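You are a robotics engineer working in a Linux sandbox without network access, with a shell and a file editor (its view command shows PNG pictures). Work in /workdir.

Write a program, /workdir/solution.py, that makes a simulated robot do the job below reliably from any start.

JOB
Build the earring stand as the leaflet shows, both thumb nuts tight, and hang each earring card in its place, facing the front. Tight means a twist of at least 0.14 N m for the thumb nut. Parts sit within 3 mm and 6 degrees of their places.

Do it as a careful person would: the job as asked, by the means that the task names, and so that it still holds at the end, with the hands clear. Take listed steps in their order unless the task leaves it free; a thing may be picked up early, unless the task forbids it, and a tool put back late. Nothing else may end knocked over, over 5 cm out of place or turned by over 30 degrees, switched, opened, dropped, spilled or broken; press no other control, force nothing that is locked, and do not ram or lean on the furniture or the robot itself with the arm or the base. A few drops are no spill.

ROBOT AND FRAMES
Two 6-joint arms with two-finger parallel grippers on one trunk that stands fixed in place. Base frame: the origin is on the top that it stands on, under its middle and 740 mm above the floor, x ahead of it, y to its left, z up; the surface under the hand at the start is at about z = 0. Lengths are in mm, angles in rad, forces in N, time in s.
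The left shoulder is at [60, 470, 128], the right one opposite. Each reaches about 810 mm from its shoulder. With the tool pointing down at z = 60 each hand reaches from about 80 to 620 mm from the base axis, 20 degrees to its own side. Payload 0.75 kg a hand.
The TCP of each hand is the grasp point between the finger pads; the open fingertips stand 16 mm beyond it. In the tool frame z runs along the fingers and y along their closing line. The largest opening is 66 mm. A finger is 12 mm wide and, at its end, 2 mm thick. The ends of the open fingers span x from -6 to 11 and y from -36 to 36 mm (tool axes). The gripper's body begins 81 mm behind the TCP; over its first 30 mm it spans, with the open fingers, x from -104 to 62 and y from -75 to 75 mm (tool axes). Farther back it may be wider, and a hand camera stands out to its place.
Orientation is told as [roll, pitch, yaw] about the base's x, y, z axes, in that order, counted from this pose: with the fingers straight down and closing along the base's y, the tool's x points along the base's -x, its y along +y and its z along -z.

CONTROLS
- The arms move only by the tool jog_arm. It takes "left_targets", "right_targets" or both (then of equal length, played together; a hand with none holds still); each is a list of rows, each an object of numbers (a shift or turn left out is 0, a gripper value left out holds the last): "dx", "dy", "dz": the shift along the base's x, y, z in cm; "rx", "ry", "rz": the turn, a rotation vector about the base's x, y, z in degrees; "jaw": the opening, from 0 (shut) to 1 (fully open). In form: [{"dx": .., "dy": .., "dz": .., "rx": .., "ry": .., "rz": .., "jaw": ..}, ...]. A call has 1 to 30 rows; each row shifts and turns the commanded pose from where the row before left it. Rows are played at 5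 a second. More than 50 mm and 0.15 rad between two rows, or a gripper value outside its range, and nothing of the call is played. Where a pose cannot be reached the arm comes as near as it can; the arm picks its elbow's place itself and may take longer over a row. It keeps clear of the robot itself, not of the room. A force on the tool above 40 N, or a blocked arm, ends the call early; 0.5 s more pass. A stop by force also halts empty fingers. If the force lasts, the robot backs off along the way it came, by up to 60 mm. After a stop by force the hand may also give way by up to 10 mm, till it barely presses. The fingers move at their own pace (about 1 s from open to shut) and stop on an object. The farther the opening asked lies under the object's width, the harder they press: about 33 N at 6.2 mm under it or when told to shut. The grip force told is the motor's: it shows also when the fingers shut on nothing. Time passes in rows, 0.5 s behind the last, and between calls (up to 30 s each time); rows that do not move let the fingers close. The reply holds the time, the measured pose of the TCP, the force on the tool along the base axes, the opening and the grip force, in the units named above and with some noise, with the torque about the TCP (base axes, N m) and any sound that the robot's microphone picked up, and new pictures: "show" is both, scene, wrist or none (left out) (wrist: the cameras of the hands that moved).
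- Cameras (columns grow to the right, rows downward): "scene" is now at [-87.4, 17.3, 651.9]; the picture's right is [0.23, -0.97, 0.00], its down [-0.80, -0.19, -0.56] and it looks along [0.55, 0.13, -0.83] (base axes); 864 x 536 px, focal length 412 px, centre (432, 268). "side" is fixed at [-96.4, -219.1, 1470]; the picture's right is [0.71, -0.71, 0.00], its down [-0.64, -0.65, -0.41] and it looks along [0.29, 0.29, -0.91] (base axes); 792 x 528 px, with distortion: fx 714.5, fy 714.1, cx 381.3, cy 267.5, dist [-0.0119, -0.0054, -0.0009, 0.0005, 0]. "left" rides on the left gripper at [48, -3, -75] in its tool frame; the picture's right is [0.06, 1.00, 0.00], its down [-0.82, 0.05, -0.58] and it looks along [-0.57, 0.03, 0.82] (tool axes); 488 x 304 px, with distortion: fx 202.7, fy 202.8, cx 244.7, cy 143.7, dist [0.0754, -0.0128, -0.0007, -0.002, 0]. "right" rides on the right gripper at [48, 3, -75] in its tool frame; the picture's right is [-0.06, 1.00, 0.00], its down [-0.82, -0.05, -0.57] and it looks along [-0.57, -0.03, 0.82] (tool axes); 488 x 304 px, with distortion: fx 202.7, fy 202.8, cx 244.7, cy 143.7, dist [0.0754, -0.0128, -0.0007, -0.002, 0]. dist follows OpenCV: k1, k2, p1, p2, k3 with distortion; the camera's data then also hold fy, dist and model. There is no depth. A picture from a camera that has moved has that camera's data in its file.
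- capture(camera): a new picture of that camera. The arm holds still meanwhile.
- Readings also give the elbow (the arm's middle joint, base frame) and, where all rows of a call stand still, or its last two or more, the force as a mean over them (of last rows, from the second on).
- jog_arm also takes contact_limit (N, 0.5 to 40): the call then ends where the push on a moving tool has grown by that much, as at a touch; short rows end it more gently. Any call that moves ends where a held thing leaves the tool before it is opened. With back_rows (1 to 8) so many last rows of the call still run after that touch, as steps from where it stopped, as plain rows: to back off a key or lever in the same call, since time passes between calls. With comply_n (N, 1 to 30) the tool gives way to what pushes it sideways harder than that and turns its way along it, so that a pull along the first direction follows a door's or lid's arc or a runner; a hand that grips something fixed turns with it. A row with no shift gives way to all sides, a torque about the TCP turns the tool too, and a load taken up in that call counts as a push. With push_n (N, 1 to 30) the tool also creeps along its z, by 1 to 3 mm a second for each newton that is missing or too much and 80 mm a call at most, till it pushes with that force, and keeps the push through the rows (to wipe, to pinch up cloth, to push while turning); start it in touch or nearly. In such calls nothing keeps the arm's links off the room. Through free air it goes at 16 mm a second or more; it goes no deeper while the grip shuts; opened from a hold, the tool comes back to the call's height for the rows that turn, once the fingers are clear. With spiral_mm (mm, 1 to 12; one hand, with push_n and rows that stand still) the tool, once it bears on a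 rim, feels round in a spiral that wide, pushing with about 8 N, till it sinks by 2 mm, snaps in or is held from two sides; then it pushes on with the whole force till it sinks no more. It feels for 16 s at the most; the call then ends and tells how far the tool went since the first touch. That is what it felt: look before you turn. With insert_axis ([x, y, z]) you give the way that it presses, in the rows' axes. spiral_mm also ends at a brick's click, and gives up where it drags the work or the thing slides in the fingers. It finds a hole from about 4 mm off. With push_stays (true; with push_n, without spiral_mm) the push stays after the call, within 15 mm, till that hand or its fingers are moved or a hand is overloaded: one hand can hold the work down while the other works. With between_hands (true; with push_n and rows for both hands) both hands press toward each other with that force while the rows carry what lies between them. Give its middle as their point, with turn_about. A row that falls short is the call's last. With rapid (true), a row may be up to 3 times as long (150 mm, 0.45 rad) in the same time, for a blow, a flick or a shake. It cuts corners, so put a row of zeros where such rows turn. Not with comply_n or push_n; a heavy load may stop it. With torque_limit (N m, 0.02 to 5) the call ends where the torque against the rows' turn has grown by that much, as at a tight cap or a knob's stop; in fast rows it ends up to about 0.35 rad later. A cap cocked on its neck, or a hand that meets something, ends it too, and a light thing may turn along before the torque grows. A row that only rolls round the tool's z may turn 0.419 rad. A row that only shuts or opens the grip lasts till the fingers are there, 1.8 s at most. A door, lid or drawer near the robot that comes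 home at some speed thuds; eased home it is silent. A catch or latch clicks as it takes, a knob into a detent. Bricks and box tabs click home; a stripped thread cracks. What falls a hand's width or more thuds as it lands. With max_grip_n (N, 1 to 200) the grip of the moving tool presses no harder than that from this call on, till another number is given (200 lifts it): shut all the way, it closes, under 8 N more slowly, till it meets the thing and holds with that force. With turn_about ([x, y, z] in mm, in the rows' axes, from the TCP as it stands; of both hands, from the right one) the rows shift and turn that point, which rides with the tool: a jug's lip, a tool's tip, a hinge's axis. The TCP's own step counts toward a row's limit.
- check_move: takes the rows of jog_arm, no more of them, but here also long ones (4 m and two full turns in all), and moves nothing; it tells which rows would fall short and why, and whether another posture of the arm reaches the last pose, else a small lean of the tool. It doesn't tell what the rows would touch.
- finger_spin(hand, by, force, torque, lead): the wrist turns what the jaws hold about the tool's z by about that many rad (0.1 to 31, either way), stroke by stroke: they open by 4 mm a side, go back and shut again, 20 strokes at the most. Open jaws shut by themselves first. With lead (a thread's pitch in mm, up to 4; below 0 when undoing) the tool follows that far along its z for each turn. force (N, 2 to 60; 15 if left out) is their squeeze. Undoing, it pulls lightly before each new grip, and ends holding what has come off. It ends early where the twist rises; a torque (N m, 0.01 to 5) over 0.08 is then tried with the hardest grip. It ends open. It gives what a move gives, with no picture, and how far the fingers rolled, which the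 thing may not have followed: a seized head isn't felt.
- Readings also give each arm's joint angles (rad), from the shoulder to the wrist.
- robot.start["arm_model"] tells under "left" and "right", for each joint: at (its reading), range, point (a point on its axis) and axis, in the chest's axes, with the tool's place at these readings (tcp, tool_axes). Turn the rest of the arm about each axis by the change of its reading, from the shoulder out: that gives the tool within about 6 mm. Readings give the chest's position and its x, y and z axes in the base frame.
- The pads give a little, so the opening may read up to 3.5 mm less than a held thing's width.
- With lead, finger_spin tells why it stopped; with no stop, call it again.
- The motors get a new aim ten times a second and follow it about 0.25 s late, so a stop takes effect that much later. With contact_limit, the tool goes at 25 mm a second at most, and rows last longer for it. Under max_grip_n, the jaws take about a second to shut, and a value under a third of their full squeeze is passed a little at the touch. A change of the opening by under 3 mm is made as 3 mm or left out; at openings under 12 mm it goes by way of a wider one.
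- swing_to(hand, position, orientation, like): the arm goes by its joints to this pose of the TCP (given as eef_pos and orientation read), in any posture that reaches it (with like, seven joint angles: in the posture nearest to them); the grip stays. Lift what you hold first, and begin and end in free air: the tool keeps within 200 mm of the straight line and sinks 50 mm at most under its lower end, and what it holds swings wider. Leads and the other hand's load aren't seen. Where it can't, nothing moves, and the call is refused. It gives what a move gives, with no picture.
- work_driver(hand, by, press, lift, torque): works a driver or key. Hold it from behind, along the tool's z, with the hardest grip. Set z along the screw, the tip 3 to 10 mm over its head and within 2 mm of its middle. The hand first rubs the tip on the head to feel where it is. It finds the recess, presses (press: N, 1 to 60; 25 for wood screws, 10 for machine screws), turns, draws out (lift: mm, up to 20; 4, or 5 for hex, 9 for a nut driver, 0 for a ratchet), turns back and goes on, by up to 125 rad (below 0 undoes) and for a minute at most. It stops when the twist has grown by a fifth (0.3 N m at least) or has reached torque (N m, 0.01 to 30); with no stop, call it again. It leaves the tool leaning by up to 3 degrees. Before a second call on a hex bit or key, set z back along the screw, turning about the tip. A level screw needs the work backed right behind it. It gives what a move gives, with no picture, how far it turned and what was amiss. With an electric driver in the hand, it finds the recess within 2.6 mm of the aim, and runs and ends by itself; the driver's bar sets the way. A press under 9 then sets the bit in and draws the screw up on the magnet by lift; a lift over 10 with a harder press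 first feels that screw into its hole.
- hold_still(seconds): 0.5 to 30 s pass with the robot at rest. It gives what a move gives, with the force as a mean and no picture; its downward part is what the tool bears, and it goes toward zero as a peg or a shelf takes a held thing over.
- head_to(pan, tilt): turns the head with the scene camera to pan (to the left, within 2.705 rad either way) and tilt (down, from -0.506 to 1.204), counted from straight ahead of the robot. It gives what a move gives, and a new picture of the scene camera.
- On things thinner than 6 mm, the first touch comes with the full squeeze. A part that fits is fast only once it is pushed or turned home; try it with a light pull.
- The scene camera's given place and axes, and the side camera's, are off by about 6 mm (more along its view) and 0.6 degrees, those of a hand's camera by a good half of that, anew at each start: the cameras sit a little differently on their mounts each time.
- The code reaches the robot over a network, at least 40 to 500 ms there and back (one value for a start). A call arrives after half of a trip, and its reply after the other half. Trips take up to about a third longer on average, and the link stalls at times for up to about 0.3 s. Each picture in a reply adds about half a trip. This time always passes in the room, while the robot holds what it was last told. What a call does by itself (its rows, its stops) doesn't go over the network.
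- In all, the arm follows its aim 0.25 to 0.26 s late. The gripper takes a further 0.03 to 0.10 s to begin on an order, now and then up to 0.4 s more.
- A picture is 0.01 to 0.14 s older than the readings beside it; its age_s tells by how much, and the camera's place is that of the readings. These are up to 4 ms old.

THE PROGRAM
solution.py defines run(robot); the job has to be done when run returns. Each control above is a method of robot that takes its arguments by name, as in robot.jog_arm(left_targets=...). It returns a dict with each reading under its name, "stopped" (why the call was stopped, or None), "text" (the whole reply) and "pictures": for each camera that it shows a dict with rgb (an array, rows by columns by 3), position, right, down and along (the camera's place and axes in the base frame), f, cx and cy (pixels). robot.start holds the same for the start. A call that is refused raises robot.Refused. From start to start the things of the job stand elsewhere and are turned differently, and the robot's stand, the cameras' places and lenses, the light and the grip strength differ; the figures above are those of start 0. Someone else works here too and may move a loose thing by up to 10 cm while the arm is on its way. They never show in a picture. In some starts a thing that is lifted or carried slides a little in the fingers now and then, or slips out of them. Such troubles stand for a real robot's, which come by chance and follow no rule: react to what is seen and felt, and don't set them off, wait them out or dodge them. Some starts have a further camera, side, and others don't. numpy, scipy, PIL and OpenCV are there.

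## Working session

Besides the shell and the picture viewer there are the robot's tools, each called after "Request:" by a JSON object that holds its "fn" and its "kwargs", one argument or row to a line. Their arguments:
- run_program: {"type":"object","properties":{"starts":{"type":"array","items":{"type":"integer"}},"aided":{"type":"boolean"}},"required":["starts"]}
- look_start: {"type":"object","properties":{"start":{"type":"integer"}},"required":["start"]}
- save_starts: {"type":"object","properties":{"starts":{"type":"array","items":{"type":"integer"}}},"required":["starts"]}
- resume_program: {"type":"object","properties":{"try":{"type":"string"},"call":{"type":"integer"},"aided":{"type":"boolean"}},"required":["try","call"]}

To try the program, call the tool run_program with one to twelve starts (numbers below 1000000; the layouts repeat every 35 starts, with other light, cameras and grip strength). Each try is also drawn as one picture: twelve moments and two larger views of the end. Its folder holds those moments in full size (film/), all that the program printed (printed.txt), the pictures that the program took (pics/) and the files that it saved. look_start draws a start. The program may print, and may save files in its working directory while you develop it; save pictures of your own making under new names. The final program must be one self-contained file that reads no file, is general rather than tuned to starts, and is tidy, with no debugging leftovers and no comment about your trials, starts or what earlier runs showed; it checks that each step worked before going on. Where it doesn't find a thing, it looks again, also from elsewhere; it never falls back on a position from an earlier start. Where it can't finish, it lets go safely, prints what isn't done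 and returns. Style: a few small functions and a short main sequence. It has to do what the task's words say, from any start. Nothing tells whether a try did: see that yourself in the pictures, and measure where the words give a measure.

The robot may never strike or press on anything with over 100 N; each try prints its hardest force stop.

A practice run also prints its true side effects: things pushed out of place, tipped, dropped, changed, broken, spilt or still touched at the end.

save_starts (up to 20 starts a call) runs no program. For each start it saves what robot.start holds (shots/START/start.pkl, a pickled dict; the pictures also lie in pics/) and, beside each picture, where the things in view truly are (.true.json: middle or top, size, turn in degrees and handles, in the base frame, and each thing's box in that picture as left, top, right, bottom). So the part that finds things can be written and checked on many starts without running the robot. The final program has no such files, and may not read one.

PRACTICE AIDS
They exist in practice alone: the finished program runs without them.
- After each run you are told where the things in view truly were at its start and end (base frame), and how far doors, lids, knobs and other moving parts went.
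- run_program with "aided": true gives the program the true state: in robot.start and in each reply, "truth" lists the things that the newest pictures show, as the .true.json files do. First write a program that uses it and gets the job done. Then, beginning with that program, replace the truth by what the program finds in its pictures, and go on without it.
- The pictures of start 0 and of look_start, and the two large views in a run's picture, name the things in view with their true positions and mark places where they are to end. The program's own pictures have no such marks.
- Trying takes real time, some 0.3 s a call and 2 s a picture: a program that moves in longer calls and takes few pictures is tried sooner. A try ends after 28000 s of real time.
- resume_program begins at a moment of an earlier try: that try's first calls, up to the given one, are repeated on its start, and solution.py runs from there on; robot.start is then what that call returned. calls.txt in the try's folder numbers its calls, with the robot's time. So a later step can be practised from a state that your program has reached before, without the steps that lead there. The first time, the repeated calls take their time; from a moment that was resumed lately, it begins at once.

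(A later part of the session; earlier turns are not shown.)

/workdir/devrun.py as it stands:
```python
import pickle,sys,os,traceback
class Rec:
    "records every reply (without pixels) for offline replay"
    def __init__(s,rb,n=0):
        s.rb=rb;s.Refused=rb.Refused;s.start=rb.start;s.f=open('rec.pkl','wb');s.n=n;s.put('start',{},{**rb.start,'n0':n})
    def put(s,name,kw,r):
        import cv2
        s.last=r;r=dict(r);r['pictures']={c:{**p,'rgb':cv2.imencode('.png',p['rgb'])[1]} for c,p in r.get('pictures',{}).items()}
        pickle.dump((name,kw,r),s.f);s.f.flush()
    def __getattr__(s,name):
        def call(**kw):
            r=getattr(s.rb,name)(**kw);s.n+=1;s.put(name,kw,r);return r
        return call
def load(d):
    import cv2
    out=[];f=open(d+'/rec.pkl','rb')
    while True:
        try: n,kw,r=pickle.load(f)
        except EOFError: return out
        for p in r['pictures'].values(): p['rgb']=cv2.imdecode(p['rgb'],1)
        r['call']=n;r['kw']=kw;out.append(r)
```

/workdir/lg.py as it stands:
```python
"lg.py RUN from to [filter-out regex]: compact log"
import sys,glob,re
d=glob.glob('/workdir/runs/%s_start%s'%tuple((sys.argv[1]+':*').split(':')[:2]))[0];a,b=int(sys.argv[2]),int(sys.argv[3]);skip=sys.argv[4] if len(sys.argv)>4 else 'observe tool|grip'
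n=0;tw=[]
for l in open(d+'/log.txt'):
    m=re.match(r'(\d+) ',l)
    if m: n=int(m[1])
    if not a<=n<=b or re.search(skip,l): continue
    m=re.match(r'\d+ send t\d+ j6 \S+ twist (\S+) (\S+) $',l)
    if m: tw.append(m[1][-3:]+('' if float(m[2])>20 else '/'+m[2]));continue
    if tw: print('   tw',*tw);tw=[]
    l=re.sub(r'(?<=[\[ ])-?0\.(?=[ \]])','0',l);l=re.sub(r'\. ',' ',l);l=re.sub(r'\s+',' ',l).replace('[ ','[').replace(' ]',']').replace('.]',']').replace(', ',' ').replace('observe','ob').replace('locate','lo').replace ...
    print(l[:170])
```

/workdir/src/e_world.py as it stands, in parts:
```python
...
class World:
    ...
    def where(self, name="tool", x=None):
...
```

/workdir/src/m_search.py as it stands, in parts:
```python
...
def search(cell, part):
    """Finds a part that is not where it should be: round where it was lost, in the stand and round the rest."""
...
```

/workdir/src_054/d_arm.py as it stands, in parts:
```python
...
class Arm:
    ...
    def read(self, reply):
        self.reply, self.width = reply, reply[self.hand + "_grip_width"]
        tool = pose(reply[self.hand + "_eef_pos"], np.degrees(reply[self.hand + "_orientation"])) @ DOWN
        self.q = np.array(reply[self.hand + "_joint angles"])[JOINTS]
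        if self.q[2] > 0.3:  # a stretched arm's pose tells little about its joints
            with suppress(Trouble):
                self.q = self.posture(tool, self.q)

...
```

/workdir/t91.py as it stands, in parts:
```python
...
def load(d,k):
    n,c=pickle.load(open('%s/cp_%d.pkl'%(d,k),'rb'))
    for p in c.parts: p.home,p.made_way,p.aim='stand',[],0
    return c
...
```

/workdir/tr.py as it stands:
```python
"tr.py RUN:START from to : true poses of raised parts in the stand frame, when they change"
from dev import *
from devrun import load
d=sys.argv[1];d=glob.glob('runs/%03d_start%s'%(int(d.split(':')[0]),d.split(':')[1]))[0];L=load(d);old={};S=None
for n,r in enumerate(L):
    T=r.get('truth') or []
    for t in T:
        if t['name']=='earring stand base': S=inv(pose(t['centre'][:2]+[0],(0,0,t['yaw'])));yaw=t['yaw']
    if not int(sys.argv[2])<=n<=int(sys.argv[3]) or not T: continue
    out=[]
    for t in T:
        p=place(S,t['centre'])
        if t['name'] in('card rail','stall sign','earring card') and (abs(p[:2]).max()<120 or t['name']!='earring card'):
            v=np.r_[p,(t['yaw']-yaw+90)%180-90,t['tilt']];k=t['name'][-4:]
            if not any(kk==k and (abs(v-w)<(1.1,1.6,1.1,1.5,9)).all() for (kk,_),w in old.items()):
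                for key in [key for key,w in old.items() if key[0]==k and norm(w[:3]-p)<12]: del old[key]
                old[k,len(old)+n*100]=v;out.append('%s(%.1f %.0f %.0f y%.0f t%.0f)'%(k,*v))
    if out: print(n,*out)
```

```bash
cd /workdir && python3 lg.py 055:12 482 521 'xxx' | cut -c1-140; python3 tr.py 055:12 480 522; python3 lg.py 055:12 730 733 xxx | cut -c1-140; python3 lg.py 055:12 833 836 xxx | cut -c1-140; python3 ov.py 055:12 491 732 835 1532 >/dev/null
```

```text
482 ob stand 0.72 [-0.8 0.9 1.8] [-0.1 0.2 0.1] 
482 card cream stand True [0.3 0.1 0.1 7.1 -0.1 0.1] 
482 STEP 11 fit_card 
483 t976 r14 [278 -40 90] err [-0.3 -0.7 5.3] [-0.3 -0.2 0] F [-0.9 2.2 -0.8] w 26.0 
484 ob tray 0.72 [0.1 1 0.2] [-0.4 -0.2 0.6] 
484 card black tray True [0.3 -0.6 0.1 0.9 -0.1 -0.1] 
485 t979 r3 [274 -37 71] err [-0.2 1.7 -3.1] [0.2 0.2 0] F [1.2 -2.2 -0.4] w 26.0 
486 t980 r1 [275 -37 74] err [0.4 1 0.3] [0.3 -0.2 0] F [1.3 -0.8 -0.4] w 26.0 
487 t981 r2 [274 -40 67] err [-0.6 -1.9 3.1] [-0.4 0 0.1] F [-0.8 -0.1 0.2] w 26.0 
488 t982 r1 [274 -37 59] err [-0.6 1.4 -4.2] [0.3 -0.1 -0.5] F [0.7 -2.2 0.4] w 26.0 
489 t984 r1 [275 -37 61] err [-0.1 0.9 -2.5] [0.3 -0.2 -0.1] F [-1.4 2.6 -0.5] w 26.0 
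490 t985 r1 [275 -38 66] err [0.5 0 2.5] [-0.2 0.2 0.2] F [-1.8 3.3 0.4] w 26.0 
491 grip (0 200) 6.9 33.3 
492 t989 r11 [277 -38 82] err [1.5 -0.1 -0.6] [0 0.2 -0.1] F [-0.5 1.1 -0.7] w 6.8 
493 t991 r3 [278 -39 88] err [2.7 -0.6 0.1] [-0.3 -0.2 0.1] F [0.8 -2.2 -1.0] w 6.8 
494 t995 r14 [417 201 174] err [0.4 0.7 0.9] [0 -0.1 0.2] F [0.8 0.1 0.1] w 6.8 
495 ob stand 0.77 [-1.4 -1.5 1] [0 0 -0.1] 
495 card black tool True [-2 -0.6 -0.4 -0.5 0.6 0.7] 
496 t997 r3 [429 199 167] err [-0.6 -0.2 1.3] [-0.2 -0.1 0.2] F [-2.1 2.2 -1.7] w 6.8 
497 t1000 r7 [434 200 156] err [1.1 0 3.8] [-0.1 0.1 0.2] F [-1.4 -0.1 5.4] w 6.8 
498 grip (13,) 12.7 0.1 
499 t1003 r6 [432 199 177] err [1.1 -0.5 -0.6] [-0.1 0.1 -0.1] F [-0.3 -1.0 -1.5] w 12.7 
500 ob stand 0.67 [0.3 -0.7 -1.8] [-0.2 0 0] 
500 card black stand True [3 1.1 -0.1 -0.2 -0.1 -0.2] 
501 t1007 r6 [438 201 177] err [1.8 1.4 2.5] [0 0.1 0] F [-0.4 -0.4 0.7] w 15.9 
502 ob stand 0.72 [0.3 -0.3 -0.7] [0 0.1 0.1] 
502 card black stand True [0.2 0 -0.1 0 0 0] 
503 t1010 r2 [438 200 164] err [2 -0.1 1.2] [-0.1 -0.2 0.2] F [0.2 -0.1 0.8] w 15.9 
504 t1011 r1 [436 200 160] err [0.3 0.2 -2.3] [0 0 0] F [3.8 -2.2 0.1] w 15.9 
505 t1012 r2 [436 201 151] err [-0.6 0.8 -1.5] [-0.1 -0.1 -0.1] F [0.4 0.2 0.3] w 15.9 
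506 t1014 r1 [436 201 153] err [-0.2 0.7 0.1] [0.1 0.1 0] F [-0.5 0.7 -0.5] w 15.9 
507 grip (0 200) 7.2 33.4 
508 t1018 r11 [434 198 167] err [0 -0.9 -1.1] [-0.1 0.3 -0.2] F [-0.3 0.2 -0.6] w 7.2 
509 t1020 r3 [433 199 172] err [0.3 0.2 -2] [-0.2 0.3 0] F [0.5 0.3 -1.9] w 7.0 
510 t1022 r9 [417 203 178] err [-0.8 2 3] [-0.1 -0.1 -0.1] F [0.5 -0.7 0.8] w 7.0 
511 ob stand 0.73 [-0.5 0.3 1.5] [0 -0.1 0] 
511 card black tool True [-0.9 -0.4 0.7 -0.4 -0.5 0.6] 
512 t1025 r3 [431 203 167] err [0.9 0.8 1.9] [-0.1 -0.1 -0.1] F [-2.0 1.0 1.0] w 7.0 
513 t1026 r1 [431 203 167] err [1.5 0.8 1.7] [0.1 -0.5 0] F [0.1 1.1 3.1] w 7.0 
514 t1027 r1 [429 202 166] err [-0.4 -0.4 0.7] [-0.1 0 0.1] F [-2.0 0.7 3.9] w 7.0 
515 t1030 r7 [434 202 152] err [1.2 -1.1 0.7] [0 0 -0.1] F [-1.2 -0.7 1.5] w 7.0 
516 grip (13,) 12.5 0.1 
517 t1033 r6 [431 201 174] err [0.9 0.2 -1.3] [0.1 0.1 0.2] F [0.6 1.1 -0.3] w 13.0 
518 ob stand 0.66 [-0.6 -0.3 0.1] [-0.1 -0.1 0.1] 
518 card black stand False [0 0 0 0 0 0] 
519 t1037 r5 [434 201 175] err [-0.2 -0.7 1.9] [0.1 -0.2 -0.1] F [-0.1 -0.3 1.0] w 16.0 
520 ob stand 0.67 [-0.1 0 -0.5] [0 0.1 -0.1] 
520 card black stand False [0 0 0 0 0 0] 
520 Trouble: the black card is not where it was 
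521 t1040 r4 [430 201 198] err [-0.4 0.6 -1.6] [0.1 -0.1 0.2] F [0.4 0.7 -0.9] w 16.0 
480 rail(0.9 -24 74 y0 t0) rail(0.3 13 102 y0 t0) rail(-0.0 52 130 y0 t7) sign(-0.6 77 171 y0 t0) card(-51.8 52 117 y0 t7) card(-0.8 53 117 y0 t7)
494 card(50.2 37 136 y1 t5)
496 card(54.2 48 128 y0 t5)
497 card(55.1 53 117 y0 t5)
508 card(56.7 51 132 y3 t5)
509 card(55.7 51 137 y0 t5)
510 rail(-0.8 53 134 y1 t7) card(-50.8 52 119 y1 t7) card(48.0 36 143 y0 t6) card(0.2 53 121 y1 t7)
511 card(-50.8 52 119 y1 t7)
512 card(50.4 50 132 y0 t6)
514 rail(0.3 54 134 y2 t5)
515 rail(-0.1 57 134 y4 t5) card(-50.6 53 119 y4 t3) card(51.3 55 117 y1 t10) card(-0.1 57 121 y4 t3)
516 sign(-0.1 80 171 y0 t7) card(-50.6 53 119 y4 t4) card(62.2 -10 21 y4 t85)
730 ob stand 0.75 [-0.1 0.1 0.1] [0 0 -0.1] 
730 card black stand True [-0.9 0.6 0.9 0.3 0 0.1] 
730 MOVE cream stand [20 -24 84] 
731 t1871 r8 [425 254 174] err [-0.2 0.3 0.4] [-0.1 0.2 0.3] F [0.1 0.0 0.7] w 16.1 
732 ob stand 0.64 [0.1 1 -0.3] [-0.1 0.2 -0.1] 
732 card cream stand False [0 0 0 0 0 0] 
732 Trouble: the cream card is not where it was 
733 t1874 r4 [418 252 198] err [-0.1 -0.4 -0.2] [-0.1 0.1 0.2] F [0.5 -0.1 -0.5] w 16.1 
833 t2142 r5 [300 493 106] err [-1.2 -0.1 0.7] [0.1 -0.2 0.1] F [0.2 0.2 -1.3] w 13.8 
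833 MOVE rail rack [62 -8 22] 
834 t2146 r11 [414 307 173] err [-1 -1.6 0.1] [0 0 0.1] F [-0.3 -0.4 0.9] w 10.8 
835 ob stand 0.58 [-1.3 -1.9 -1.4] [-0.2 0.2 0] 
835 lo rail stand False 0.35/138 [0 0 0 0 0 0] 
835 Trouble: the rail is not where it was 
836 t2149 r4 [414 306 198] err [0 -0.6 -0.9] [0.2 0.2 -0.1] F [0.3 -0.5 -1.2] w 10.8 
```

View /workdir/v/a.png

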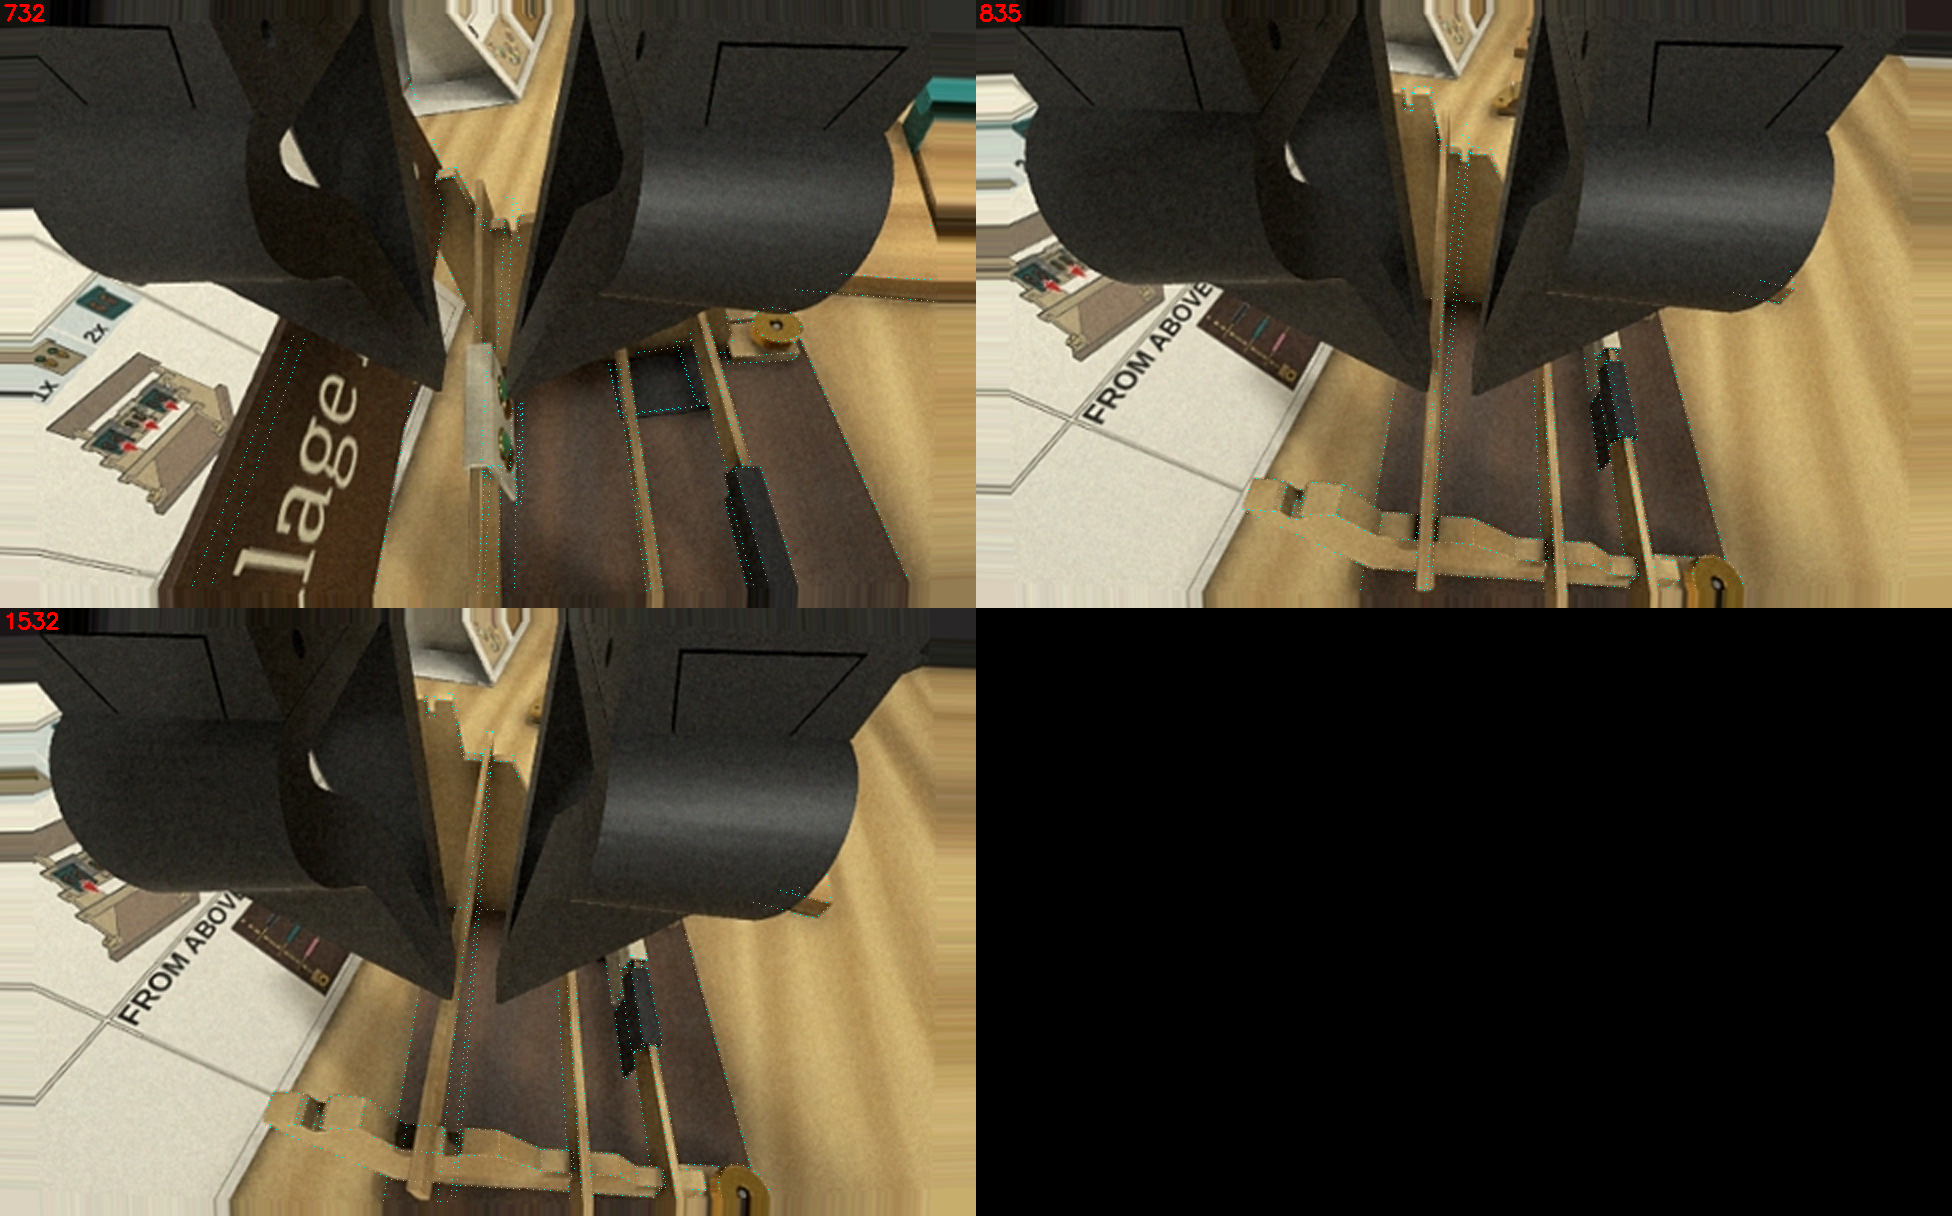

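```bash
cd /workdir && export OMP_NUM_THREADS=1 OPENBLAS_NUM_THREADS=1 && python3 - <<'EOF'
from t91 import *
import re
R=[]
for f in sorted(glob.glob('runs/05[045]_*/log.txt')+glob.glob('runs/048_*/log.txt')):
    d=f[:-8]
    if not os.path.exists(d+'/cp_9.pkl'): continue
    ax=load(d,9).world.where('stand')[:3,0];L=open(f).read().split('\n')
    for i,l in enumerate(L):
        if re.match(r'\d+ grip \(13,\)',l) and i+3<len(L):
            e=re.search(r'err \[(.*?)\]',L[i-1]);m=re.search(r'card \w+ stand True \[(.*?)\]',L[i+3])
            if e and m: R.append((np.array(e[1].split(),float)@ax,float(m[1].split()[0])))
R=np.array(R);R=R[abs(R[:,1])<6];print(len(R),R.mean(0),R.std(0),np.corrcoef(R.T)[0,1],np.polyfit(R[:,0],R[:,1],1),(R[:,1]-R[:,0]).std(),(abs(R[:,1])>1.7).mean(),(abs(R[:,1]-R[:,0])>1.7).mean())
EOF
```

```text
364 [-0.01 -0.09] [0.69 1.18] 0.4716378031042774 [ 0.81 -0.09] 1.0506243082741513 0.10164835164835165 0.08241758241758242
```

```bash
cd /workdir; wc -l src/*.py; cat src/l_cards.py
```

```text
   136 src/a_geom.py
   102 src/b_parts.py
   185 src/c_view.py
    71 src/c_wsearch.py
   194 src/d_arm.py
    79 src/e_world.py
   254 src/f_cell.py
   104 src/g_survey.py
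    45 src/h_sides.py
   124 src/i_nuts.py
   110 src/j_bars.py
    79 src/k_tray.py
   130 src/l_cards.py
   227 src/m_search.py
   120 src/n_vise.py
   216 src/o_reach.py
   168 src/p_main.py
  2344 total
# ---------------------------------------------------------------- the cards

CARD_ROWS = [("pink", "black", "pink"), ("teal", "cream", "teal"), ("black", "cream", "black")]  # lowest rail first


def card_seat(column, row):
    y, z = NOTCHES[row]
    return pose((52 * (column - 1), y, TOP + z + 6))


def lean_at(m):
    """By how many degrees the hand leans at a card with this pose on the stand, to keep off the sign."""
    return 8 * m[0, 0] * (130 < m[2, 3] < 150)


def sway_at(m):
    """How far a card at this height can be carried forward or back when its bar tips; 0 if it is on no bar."""
    return 0 if not 70 < m[2, 3] < 215 else 2.4 if m[2, 3] < 170 else 5.5


def ends_match(view, shape, m, others):
    """How well a shape's two ends, which tell its place along its x axis, show at this pose (0 to 1)."""
    points, normal, contrast = view.edge_points(shape, m, view.draw([(shape, m), *others]), 2.)
    if len(points) < 8:
        return 0.
    strength, where = view.edge_strength(view.pixels(place(m, points)), normal, contrast, 3)
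    weights = unit(view.slopes(m, points, normal)[:, :3])[:, 0] ** 2 * [points[:, 0] < 0, points[:, 0] > 0]
    return np.mean(weights @ (strength * np.exp(-0.6 * where ** 2)).max(1) / np.maximum(weights.sum(1), 3))


def locate_card(cell, card, cov, reach, guesses=()):
    """Finds a card in the last picture, up to reach to either side of where it is thought to be, or of a guess.
    Its ends count extra, unless it is held: then too little of them shows."""
    view, frame, held = cell.picture(), cell.world.seen(card.frame), card.frame == "tool"
    others, found = cell.bodies([part for part in cell.parts if part is not card]), [(0.33 if held else 0.92, None)]
    for guess, x in product((card.at, *guesses), range(-reach, reach + 1, 3)):
        fit = Fit(view, card.shape, frame @ guess @ pose((x, 0, 0)), cov, others)
        aside = abs((inv(frame @ guess) @ fit.pose)[0, 3])
        extra = -aside / 80 if held else ends_match(view, card.shape, fit.pose, others) - aside / 150
        found.append((fit.share + extra, fit.pose))
    best = max(found, key=mark_of)[1]
    if best is not None:
        card.at = inv(frame) @ best
    return best is not None


def card_grip(cell, card):
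    """The easiest way to hold a card by its hook, both where it is and at its place."""
    relief, ways = cell.relief([part for part in cell.parts if part.name in CARDS]), []
    for yaw in (0, 180):
        for pitch in (0, -4, 4, -8, 8, -12, 12, -16, 16):
            grip = hand_at((0, 0, -4), yaw, pitch)
            mark = (cell.awkwardness(raised(cell.where(card) @ grip, 5), 26, relief)
                    + cell.awkwardness(cell.world.where("stand") @ card.seat @ grip, 14, relief))
            ways.append((mark + abs(pitch) / 4, grip))
    return min(ways, key=mark_of)[1]


def take_card(cell, card, grip):
    """Takes an upright card by its hook."""
    sway, lean = sway_at(cell.where(card)), pose(rpy=(lean_at(cell.within(card, "stand")), 0, 0))
    cell.travel(raised(cell.where(card) @ lean @ grip, 22), jaw=15 if sway else 26)
    cell.track(card.frame)
    doubt = moved(spread((3, max(sway / 2, 0.3), 0.4), (4, 0.3, 0.3)), pose((0, -3, 0 if sway else -44)))
    if not locate_card(cell, card, doubt, 18):
        raise Trouble(f"the {card.name} card is not where it was")
    hook, missed = upright(cell.where(card)) @ lean, (inv(card.seat) @ cell.within(card, "stand"))[:3, 3]
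    cell.settle(raised(hook @ grip, 10), 1.5)
    cell.settle(hook @ grip, 1.2)
    cell.seize(card, 7.1, 0.75)
    card.at, card.aim = inv(grip), card.aim - missed[0] / 2 if norm(missed / (4, 8, 3)) < 1 else 0
    cell.rock_free(hook, (0, 0, 3))


def hang_card(cell, card):
    """Brings the card's back up to the rail, then lowers its hook over it."""
    lean = lean_at(card.seat)

    def at(height, back):
        target = card.seat @ pose((card.aim, back - lean / 5, height), (lean, 0, 0))
        return cell.carrying(card, cell.world.where("stand") @ target)

    cell.travel(at(22, -15))
    for back in 0.5 + sway_at(card.seat) * np.array([0, 0.5, 1, 0]):
        cell.track("stand")
        locate_card(cell, card, spread((1.5, 0.4, 1.2), (0.7, 2, 0.7)), 9)
        cell.settle(at(15, -3), 1.2)
        cell.go(at(13, back), at(1, back), speed=4, pressing=True)
        if cell.within(card, "stand")[2, 3] < card.seat[2, 3] + 6:
            break
        cell.go(at(15, 0), at(22, -15))
    else:
        raise Trouble(f"the {card.name} card does not go onto its rail")
    cell.release(card, 13, "stand", card.seat)
    cell.go(cell.world.where() @ pose((0, 0, -24)), speed=8)


def set_card_back(cell, card, depth):
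    """Pushes a card's hook back against the rail with shut fingers; else its weight tips the rail forward."""
    def at(back, up=0):
        return cell.world.where("stand") @ card.seat @ pose((0, back - 7, up - 3)) @ hand

    ways = [pose(rpy=(8, 0, 0)) @ hand_at((0, 0, 0), yaw, pitch) for yaw in (0, 180) for pitch in (0, -8, 8)]
    relief = cell.relief([part for part in cell.parts if part.name in CARDS])
    in_front = cell.world.where("stand") @ card.seat @ pose((0, -10, 0))
    hand = min(ways, key=lambda way: cell.awkwardness(in_front @ way, 0, relief))
    cell.travel(at(-7, 25), jaw=0)
    cell.track("stand")
    cell.settle(at(-6), 1.5)
    cell.go(at(depth), speed=3, pressing=True)
    cell.go(at(-7), at(-9, 25), speed=8)


def card_is_hung(cell, card, aside=2):
    """Whether the last picture shows the card in its place, be the rail upright or tipped forward."""
    sway = sway_at(card.seat)
    tipped = card.seat @ pose((0, -sway, 0), (7, 0, 0))
    seen = locate_card(cell, card, spread((2.5, 0.3 * sway, 1), (4, 0.5, 0.5)), 15, [tipped])
    return seen and (abs((inv(card.seat) @ card.at)[:3, 3]) < (aside, sway + 1.6, 2.5)).all()


def stray_cards(cell, cards):
    """The cards of a row that are out of place, also at a second and closer look."""
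    inspect(cell, place(cards[1].seat, (0, 0, -15)))
    amiss = []
    for card in [card for card in cards if not card_is_hung(cell, card)]:
        inspect(cell, place(card.seat, (0, 0, -15)), 145)
        if not card_is_hung(cell, card):
            amiss.append(card)
    return amiss
```

```bash
cd /workdir; cat src/p_main.py; cat src/f_cell.py
```

```text
# ---------------------------------------------------------------- the job

def fit_side(cell, side, x):
    bring_upright(cell, side)
    if side.frame != "tool":
        take_side(cell, side)
        park_vise(cell)
    seat_side(cell, side, x)


def fit_nut(cell, nut, x):
    if nut.frame != "stand":
        bring_upright(cell, nut)
        if nut.frame != "tool":
            take_nut(cell, nut)
        start_nut(cell, nut, x)
    if not tighten_nut(cell, nut, x):
        print("Not done: a thumb nut slips in the fingers before it is tight")


def fit_bar(cell, bar):
    for _ in range(4):
        bring_upright(cell, bar)
        if bar.frame != "tool":
            bar.at, grip, bar.seat = bar_grip(cell, bar)
            take_bar(cell, bar, grip)
            park_vise(cell)
        seat_bar(cell, bar)
        if bar.home == "rack" or bar_is_seated(cell, bar):
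            return
    raise Trouble(f"the {bar.name} does not sit in both notches")


def fit_card(cell, card):
    for _ in range(5):
        bring_upright(cell, card)
        if card.frame != "tool":
            take_card(cell, card, card_grip(cell, card))
            park_vise(cell)
        hang_card(cell, card)
        cell.track("stand")
        if card_is_hung(cell, card, 1.7):
            return
    raise Trouble(f"the {card.name} card does not hang in its place")


def straighten_row(cell, cards, depth=4):
    for card in cards:
        set_card_back(cell, card, depth)


def check_row(cell, cards):
    """Sees to it that a row of cards hangs in place and straight."""
    for depth in (5.5, 7, 7, 7):
        amiss, leans = stray_cards(cell, cards), [tilt(card.at) for card in cards]
        if not amiss and np.median(leans) < 3.5 and max(leans) < 5.5:
            return
        for card in amiss:
            attempt(cell, fit_card, card)
        straighten_row(cell, cards, depth)
    print("Not done: a row of cards may not hang straight")


def check_sign(cell, sign):
    """Sees to it that the sign is upright and down in its notches."""
    if sign.frame != "stand" or sign.sought_at is not None:
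        fit_bar(cell, sign)
    for _ in range(5):
        erect = sign_is_upright(cell, sign)
        if not erect:
            straighten_sign(cell, sign)
        if not bar_is_seated(cell, sign):
            fit_bar(cell, sign)
        elif erect:
            return
    print("Not done: the sign may not stand upright")


def regroup(cell, part, again):
    """After a trouble: looks round, and notes whether the part has to be sought or to be gripped anew."""
    here = cell.world.where()[:3, 3]
    if part and part.frame == "tool" and cell.arm.width < 0.5:
        part.frame, part.at = part.taken_from
        back = cell.middle(part) - here
        part.sought_at = here + unit(back) * min(norm(back), 110)
    cell.go(cell.backed(cell.world.where(), 25, cell.arm.width))
    cell.right.grip(0 if cell.right.width < 10 else cell.right.width)
    if 0.5 < cell.right.width < 10:
        look_closely(cell, part, [])
        return
    cell.look()
    if not cell.held() or vise_is_out(cell) or cell.observe("stand", 1.5) < 0.45:
        cell.travel(pose(MIDAIR) @ DOWN)
        park_vise(cell)
        look_round(cell)
    if not part or part.sought_at is not None or (part.name, part.frame) == ("nut", "stand"):
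        return
    if part.frame != "tool" and (again or part.frame not in World.FLAT):
        part.sought_at = cell.middle(part)
    elif again and not part.askew:
        part.askew = True
        if part.name != "nut":
            find_vise(cell, passing(part, inv(part.at), cell.arm.width)[2])


class Failure(Exception):
    """A step has been tried as often as is of use."""


def attempt(cell, step, *arguments):
    """Does a step; after a trouble, takes stock and tries again."""
    part = arguments[0] if arguments and isinstance(arguments[0], Part) else None
    for k in range(6):
        try:
            if k:
                regroup(cell, part, k > 1)
            return step(cell, *arguments)
        except (Trouble, cell.robot.Refused) as trouble:
            reason = trouble
            print("Trouble:", trouble)
    raise Failure(reason)


def let_go(cell):
    """Puts down what the hands hold and takes them out of the way."""
    for part in cell.held():
        set_down(cell, part)
    cell.travel(pose(ASIDE) @ DOWN, jaw=66)
    if 0.5 < cell.right.width < 10:
        cell.right.swing(pose((220, -20, 230)) @ DOWN, None)
        cell.right.send([row(np.r_[0, 0, -10, 0, 0, 0])] * 20, contact_limit=4)
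        cell.right.grip(66)
        clear_view(cell.right, PARKED)
    park_vise(cell)


def steps(cell):
    """The job in the leaflet's order: what each step is called, its function and its arguments."""
    sides, sign, cards = (SIDE_X, -SIDE_X), cell.named("sign")[0], {colour: cell.named(colour) for colour in CARDS}
    bars = cell.named("rail") + [sign]
    rows = {k: [cards[colour].pop(0) for colour in CARD_ROWS[k]] for k in (2, 1, 0)}
    job = [*[("a side", fit_side, side, x) for side, x in zip(cell.named("side"), sides)],
           *[("a thumb nut", fit_nut, nut, x) for nut, x in zip(cell.named("nut"), sides)],
           *[("a " + bar.name, fit_bar, bar) for bar in bars], ("fetching the tray", fetch_tray)]
    for bar, (y, z) in zip(bars, NOTCHES):
        bar.seat = pose((0, y, TOP + z - 14))
    for k, hung in rows.items():
        for column, card in enumerate(hung):
            card.seat = card_seat(column, k)
            job.append((f"a {card.name} card", fit_card, card))
        job += [("straightening a row", straighten_row, hung), ("checking a row", check_row, hung)]
        job += [("checking the sign", check_sign, sign)] * (k == 2)
    job += [("putting the tray back", return_tray), *[("checking a row", check_row, rows[k]) for k in (2, 1)]]
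    return job + [("checking the sign", check_sign, sign), ("clearing the hands", let_go)]


def run(robot):
    cell, job = Cell(robot), [("the whole job",)]
    try:
        survey(cell)
        job = steps(cell)
        while job:
            attempt(cell, *job[0][1:])
            job.pop(0)
    except (Trouble, Failure, robot.Refused) as reason:
        print(f"Not done: {', '.join(step[0] for step in job)} ({reason})")
        with suppress(Trouble, robot.Refused):
            let_go(cell)
# ---------------------------------------------------------------- the hand among the parts

class Part:
    """A thing with its pose in a frame: the stand, the rack, the tray, the table or the tool.
    Only the firm ones, which can neither slide nor lean, serve to find that frame.
    Its seat is the pose in its home frame that it has to get to."""

    def __init__(self, name, shape, frame, at=np.eye(4)):
        self.name, self.shape, self.frame, self.at, self.firm = name, shape, frame, at, name not in CARDS
        self.home, self.seat, self.aim = "stand", None, 0
        self.taken_from, self.sought_at, self.askew, self.made_way = None, None, False, []


class Relief:
    """The height of (shape, pose) pairs as seen from above, on a grid."""

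    CORNER, STEP, SIZE = np.array([-100, -400]), 2, np.array([430, 630])

    def __init__(self, bodies):
        height = np.zeros(self.SIZE, np.float32)
        for shape, m in bodies:
            for corners, normal, _ in shape.faces:
                corners, n = place(m, corners), m[:3, :3] @ normal
                grid = (corners[:, :2] - self.CORNER) / self.STEP
                (i0, j0), (i1, j1) = np.clip([grid.min(0), grid.max(0) + 2], 0, self.SIZE).astype(int)
                if n[2] > 0.03 and i1 > i0 and j1 > j0:
                    inside = np.zeros((i1 - i0, j1 - j0), np.uint8)
                    cv2.fillPoly(inside, [np.rint((grid - (i0, j0))[:, ::-1] * 16).astype(np.int32)], 1, shift=4)
                    i, j = np.ogrid[i0:i1, j0:j1]
                    z = corners[0, 2] - ((i - grid[0, 0]) * n[0] + (j - grid[0, 1]) * n[1]) * self.STEP / n[2]
                    np.maximum(height[i, j], np.minimum(z, corners[:, 2].max()) * inside, out=height[i0:i1, j0:j1])
        self.maps = {0: height}

    def under(self, points, margin=0):
        """The greatest height within the margin of each point."""
        if margin not in self.maps:
            disc = cv2.getStructuringElement(cv2.MORPH_ELLIPSE, (margin // self.STEP * 2 + 1,) * 2)
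            self.maps[margin] = cv2.dilate(self.maps[0], disc)
        grid = np.clip(np.rint((points[..., :2] - self.CORNER) / self.STEP), 0, self.SIZE - 1).astype(int)
        return self.maps[margin][grid[..., 0], grid[..., 1]]

    def lift(self, points, margin=0):
        """How far the points must rise to be above everything within the margin."""
        return (self.under(points, margin) - points[..., 2]).max(-1)


class Cell:
    """The left arm, which does the work, its camera, the right arm and all the parts."""

    def __init__(self, robot):
        self.robot, self.arm, self.right = robot, Arm(robot, "left"), Arm(robot, "right")
        self.world, self.parts, self.view, self.tray_trail = World(self.arm), [], None, []

    def add(self, *part):
        self.parts.append(Part(*part))
        return self.parts[-1]

    def named(self, name):
        return [part for part in self.parts if part.name == name]

    def where(self, part):
        return self.world.where(part.frame) @ part.at

    def middle(self, part):
        return place(self.where(part), part.shape.middle)

    def within(self, part, frame):
        return inv(self.world.where(frame)) @ self.where(part)

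    def hand_over(self, part, frame):
        part.at, part.frame = self.within(part, frame), frame

    def bodies(self, parts):
        frames = {frame: self.world.seen(frame) for frame in {part.frame for part in parts}}
        return [(fingers(self.arm.width), self.world.seen("tool"))] + [(p.shape, frames[p.frame] @ p.at) for p in parts]

    def look(self, *frames):
        """Takes a hand picture and refines the places of these frames."""
        self.view = View(self.robot.capture(camera="left")["pictures"]["left"])
        self.world.forget_play()
        for frame in frames:
            self.observe(frame)

    def picture(self):
        """The last hand picture, with the camera's place as it is now known."""
        self.view.pose = self.world.where("camera")
        return self.view

    def observe(self, frame, slack=0, least=0.45):
        """Refines a frame's place from the last picture, seeking also farther off; tells how well it was seen."""
        world, before, results = self.world, (self.world.x, self.world.cov), []
        if frame == "tool":
            return world.observe(self.picture(), frame, fingers(self.arm.width, RUBBER), [], least)
        firm = [part for part in self.parts if part.frame == frame and (part.firm or frame == "stray")]
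        shape = sum((part.shape.at(part.at) for part in firm), Shape())
        others = self.bodies([part for part in self.parts if part not in firm])
        for mm, toll in ((slack, 0), (4, 0.03), (10, 0.06)):
            world.x, world.cov = (array.copy() for array in before)
            world.loosen(frame, mm, mm * 0.4)
            share = world.observe(self.picture(), frame, shape, others, least + toll)
            results.append((share - toll, world.x, world.cov))
        share, world.x, world.cov = max(results, key=mark_of)
        return share

    def track(self, frame):
        """Takes a hand picture in which this frame has to be found."""
        self.look()
        if self.observe(frame, 1.5, 0.38) < 0.38:
            raise Trouble(f"the {frame} is not where it was")

    def seize(self, part, width, slack=1.5, force=200):
        """Shuts the fingers on a part that is this thick; if the right hand holds it, that lets go."""
        opened = self.arm.width
        self.arm.grip(0, force)
        if abs(self.arm.width - width) > slack:
            self.arm.grip(opened)
            raise Trouble(f"the {part.name} is not between the fingers")
        if self.right.width < 10:
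            self.right.grip(40)
        part.taken_from, part.askew = (part.frame, part.at), False
        self.hand_over(part, "tool")

    def rock_free(self, pivot, turn):
        """Draws the held part out of a slot in which it can bind, along a pivot's z axis and rocking about it."""
        hand = inv(pivot) @ self.world.where()
        rocked = [pivot @ pose((0, 0, 2 * k), np.array(turn) * (-1) ** k) @ hand for k in range(1, 9)]
        self.go(*rocked, speed=2, pressing=True)
        self.go(pivot @ raised(hand, 22), speed=6)

    def release(self, part, width, frame, at):
        self.arm.grip(width)
        part.frame, part.at = frame, at

    def locate(self, part, cov, least=0.45, guesses=()):
        """Refines a part's pose within its frame from the last picture; if it fits badly, further guesses are tried."""
        frame, others = self.world.seen(part.frame), self.bodies([p for p in self.parts if p is not part])
        best = Fit(self.picture(), part.shape, frame @ part.at, cov, others)
        for guess in guesses if best.share < 0.55 else ():
            fit = Fit(self.view, part.shape, frame @ guess, cov, others)
            best = fit if fit.share > max(best.share + 0.04, 0.48) else best
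        if best.share >= least:
            part.at = inv(frame) @ best.pose
        return best.share >= least

    def locate_held(self, part, least=0.4, swivel=21):
        """A held part can slide and swivel between the pads."""
        slips = [inv(TIP) @ pose((0, 0, out), (0, turn, 0)) @ TIP @ part.at
                 for turn in sorted(range(-swivel, swivel + 1, 7), key=abs) for out in (0, 5)[:1 + (abs(turn) < 25)]]
        return self.locate(part, moved(spread((2, 0.4, 2), (1, 2.5, 0.7)), inv(part.at) @ inv(TIP)), least, slips[1:])

    def straight(self, target, end):
        """Poses along the straight way from the arm's goal to a target with the joint angles end."""
        start, here = self.arm.goal, self.world.tool_at(self.arm.goal)[:3, 3]
        count = int(max(norm(target[:3, 3] - here) / 20, abs(end - start).max() / 0.2)) + 1
        poses = []
        for share in np.linspace(0, 1, count + 1):
            poses.append(self.world.tool_at(start + share * (end - start)))
            poses[-1][:3, 3] = here + share * (target[:3, 3] - here)
        return poses

    def leaning(self, tool):
        """The pose itself or, where it is out of reach, with the fingers leant outward; and its joint angles."""
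        tips = tool @ inv(TIP)
        axis = unit(np.cross(tips[:3, 3] - self.arm.shoulder, (0, 0, 1)))
        for lean in np.radians(np.arange(0, 40, 3)):
            leant = from_vec(np.r_[0, 0, 0, axis * lean]) @ tips
            leant[:3, 3] = tips[:3, 3]
            try:
                return leant @ TIP, self.world.joints(leant @ TIP)
            except Trouble:
                continue
        raise Trouble("a pose is out of the arm's reach")

    def play(self, poses, speed, **options):
        path = np.array([self.arm.goal] + [self.leaning(m)[1] for m in poses])
        path[:, 5] = np.clip(np.unwrap(path[:, 5]), *(self.arm.range[5] * 0.997))
        self.arm.follow(self.arm.paced(path[1:], speed), **options)

    def go(self, *targets, speed=15, **options):
        """Short straight moves through the targets."""
        poses = [self.world.tool_at(self.arm.goal)]
        for target in targets:
            start, step = poses[-1], to_vec(inv(poses[-1]) @ target)
            count = int(max(norm(step[:3]) / 20, norm(step[3:]) / 0.2)) + 1
            poses += [start @ from_vec(step * (k + 1) / count) for k in range(count)]
        self.play(poses[1:], speed, **options)

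    def settle(self, target, mm):
        """Goes to the target, and again until the tool rests within about mm of it."""
        nudge = 0
        for leeway in (1, 1, 1.3, 1.6, 2):
            self.go(target, nudge=nudge)
            if norm(difference(target, self.world.where())[:3] * (1, 1, 0.6)) < mm * leeway:
                return
            nudge = nudge + np.clip(0.4 * self.arm.missed, -0.003, 0.003)
        if self.world.where()[2, 3] > target[2, 3] + 8:
            raise Trouble("the hand is blocked")

    def relief(self, but=()):
        return Relief([(p.shape, self.where(p)) for p in self.parts if p.frame != "tool" and p not in but])

    def held(self):
        return [part for part in self.parts if part.frame == "tool"]

    def built(self):
        return [part for part in self.parts if part.frame == "stand" and part.name != "base"]

    def laden_hand(self, width):
        return np.concatenate([hand_points(width), *[place(part.at, part.shape.points) for part in self.held()]])

    def cleared(self, poses, width=0):
        """These poses, raised as far as the hand and its load need to be well above everything."""
        hand, relief = self.laden_hand(max(self.arm.width, width)), self.relief()
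        return [raised(m, max(relief.lift(place(m, hand), 26) + 18, 0)) for m in poses]

    def backed(self, tool, least, width):
        """The nearest pose behind this one from which the hand and its load can go straight up past the stand."""
        hand, relief = self.laden_hand(width), Relief([(part.shape, self.where(part)) for part in self.built()])
        poses = [tool @ pose((0, 0, -back)) for back in range(least, 170, 5)]
        return next((m for m in poses if relief.lift(place(m, hand), 2) < 4), poses[-1])

    def travel(self, target, jaw=None, **options):
        """Goes to the target over everything that stands in the way: straight up, across, straight down."""
        poses = self.straight(*self.leaning(target))
        need = np.array(self.cleared(poses, jaw or 0))[:, 2, 3]
        need = np.maximum(need, np.maximum(np.r_[need[1:], 0], np.r_[0, need[:-1]]))
        need = np.minimum(np.maximum.accumulate(need), np.maximum.accumulate(need[::-1])[::-1])
        up, down = ([raised(poses[k], z) for z in np.arange(0, need[k] - poses[k][2, 3], 25)] for k in (0, -1))
        across = [raised(m, z - m[2, 3]) for m, z in zip(poses, need)]
        self.play(up[1:] + across + down[::-1], 38, jaw=jaw, **options)

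    def awkwardness(self, tool, width, relief):
        """A mark for a pose: the lean that it needs, a wrist near its limit and a lack of room count against it."""
        try:
            leant, q = self.leaning(tool)
        except Trouble:
            return 100
        cramped = sum(weight * (relief.lift(points, margin) + margin / 2 > 0)
                      for points in (place(leant, fingers(width).points), place(leant, PALM.points))
                      for margin, weight in ((0, 4), (2, 2), (4, 1), (8, 1), (12, 1), (18, 1)))
        strained = 12 * max(0.65 - q[2], 0) + 40 * max(abs(q[5]) - 2.8, 0) + abs(q[5]) / 9
        at_body = sum(max(room - norm(place(leant, PALM.points)[:, :2] - post, axis=1).min(), 0)
                      for post, room in (((0, 0), 45), (self.arm.shoulder[:2], 88)))
        return np.degrees(norm(difference(leant, tool)[3:])) + 3 * (cramped + at_body) + strained

    def easiest(self, tools, width, marks=0, but=()):
        relief = self.relief(but)
        return tools[np.argmin(np.array([self.awkwardness(tool, width, relief) for tool in tools]) + marks)]

    def carrying(self, part, target):
        """The tool's pose that puts the held part at the target."""
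        return target @ inv(part.at)
```

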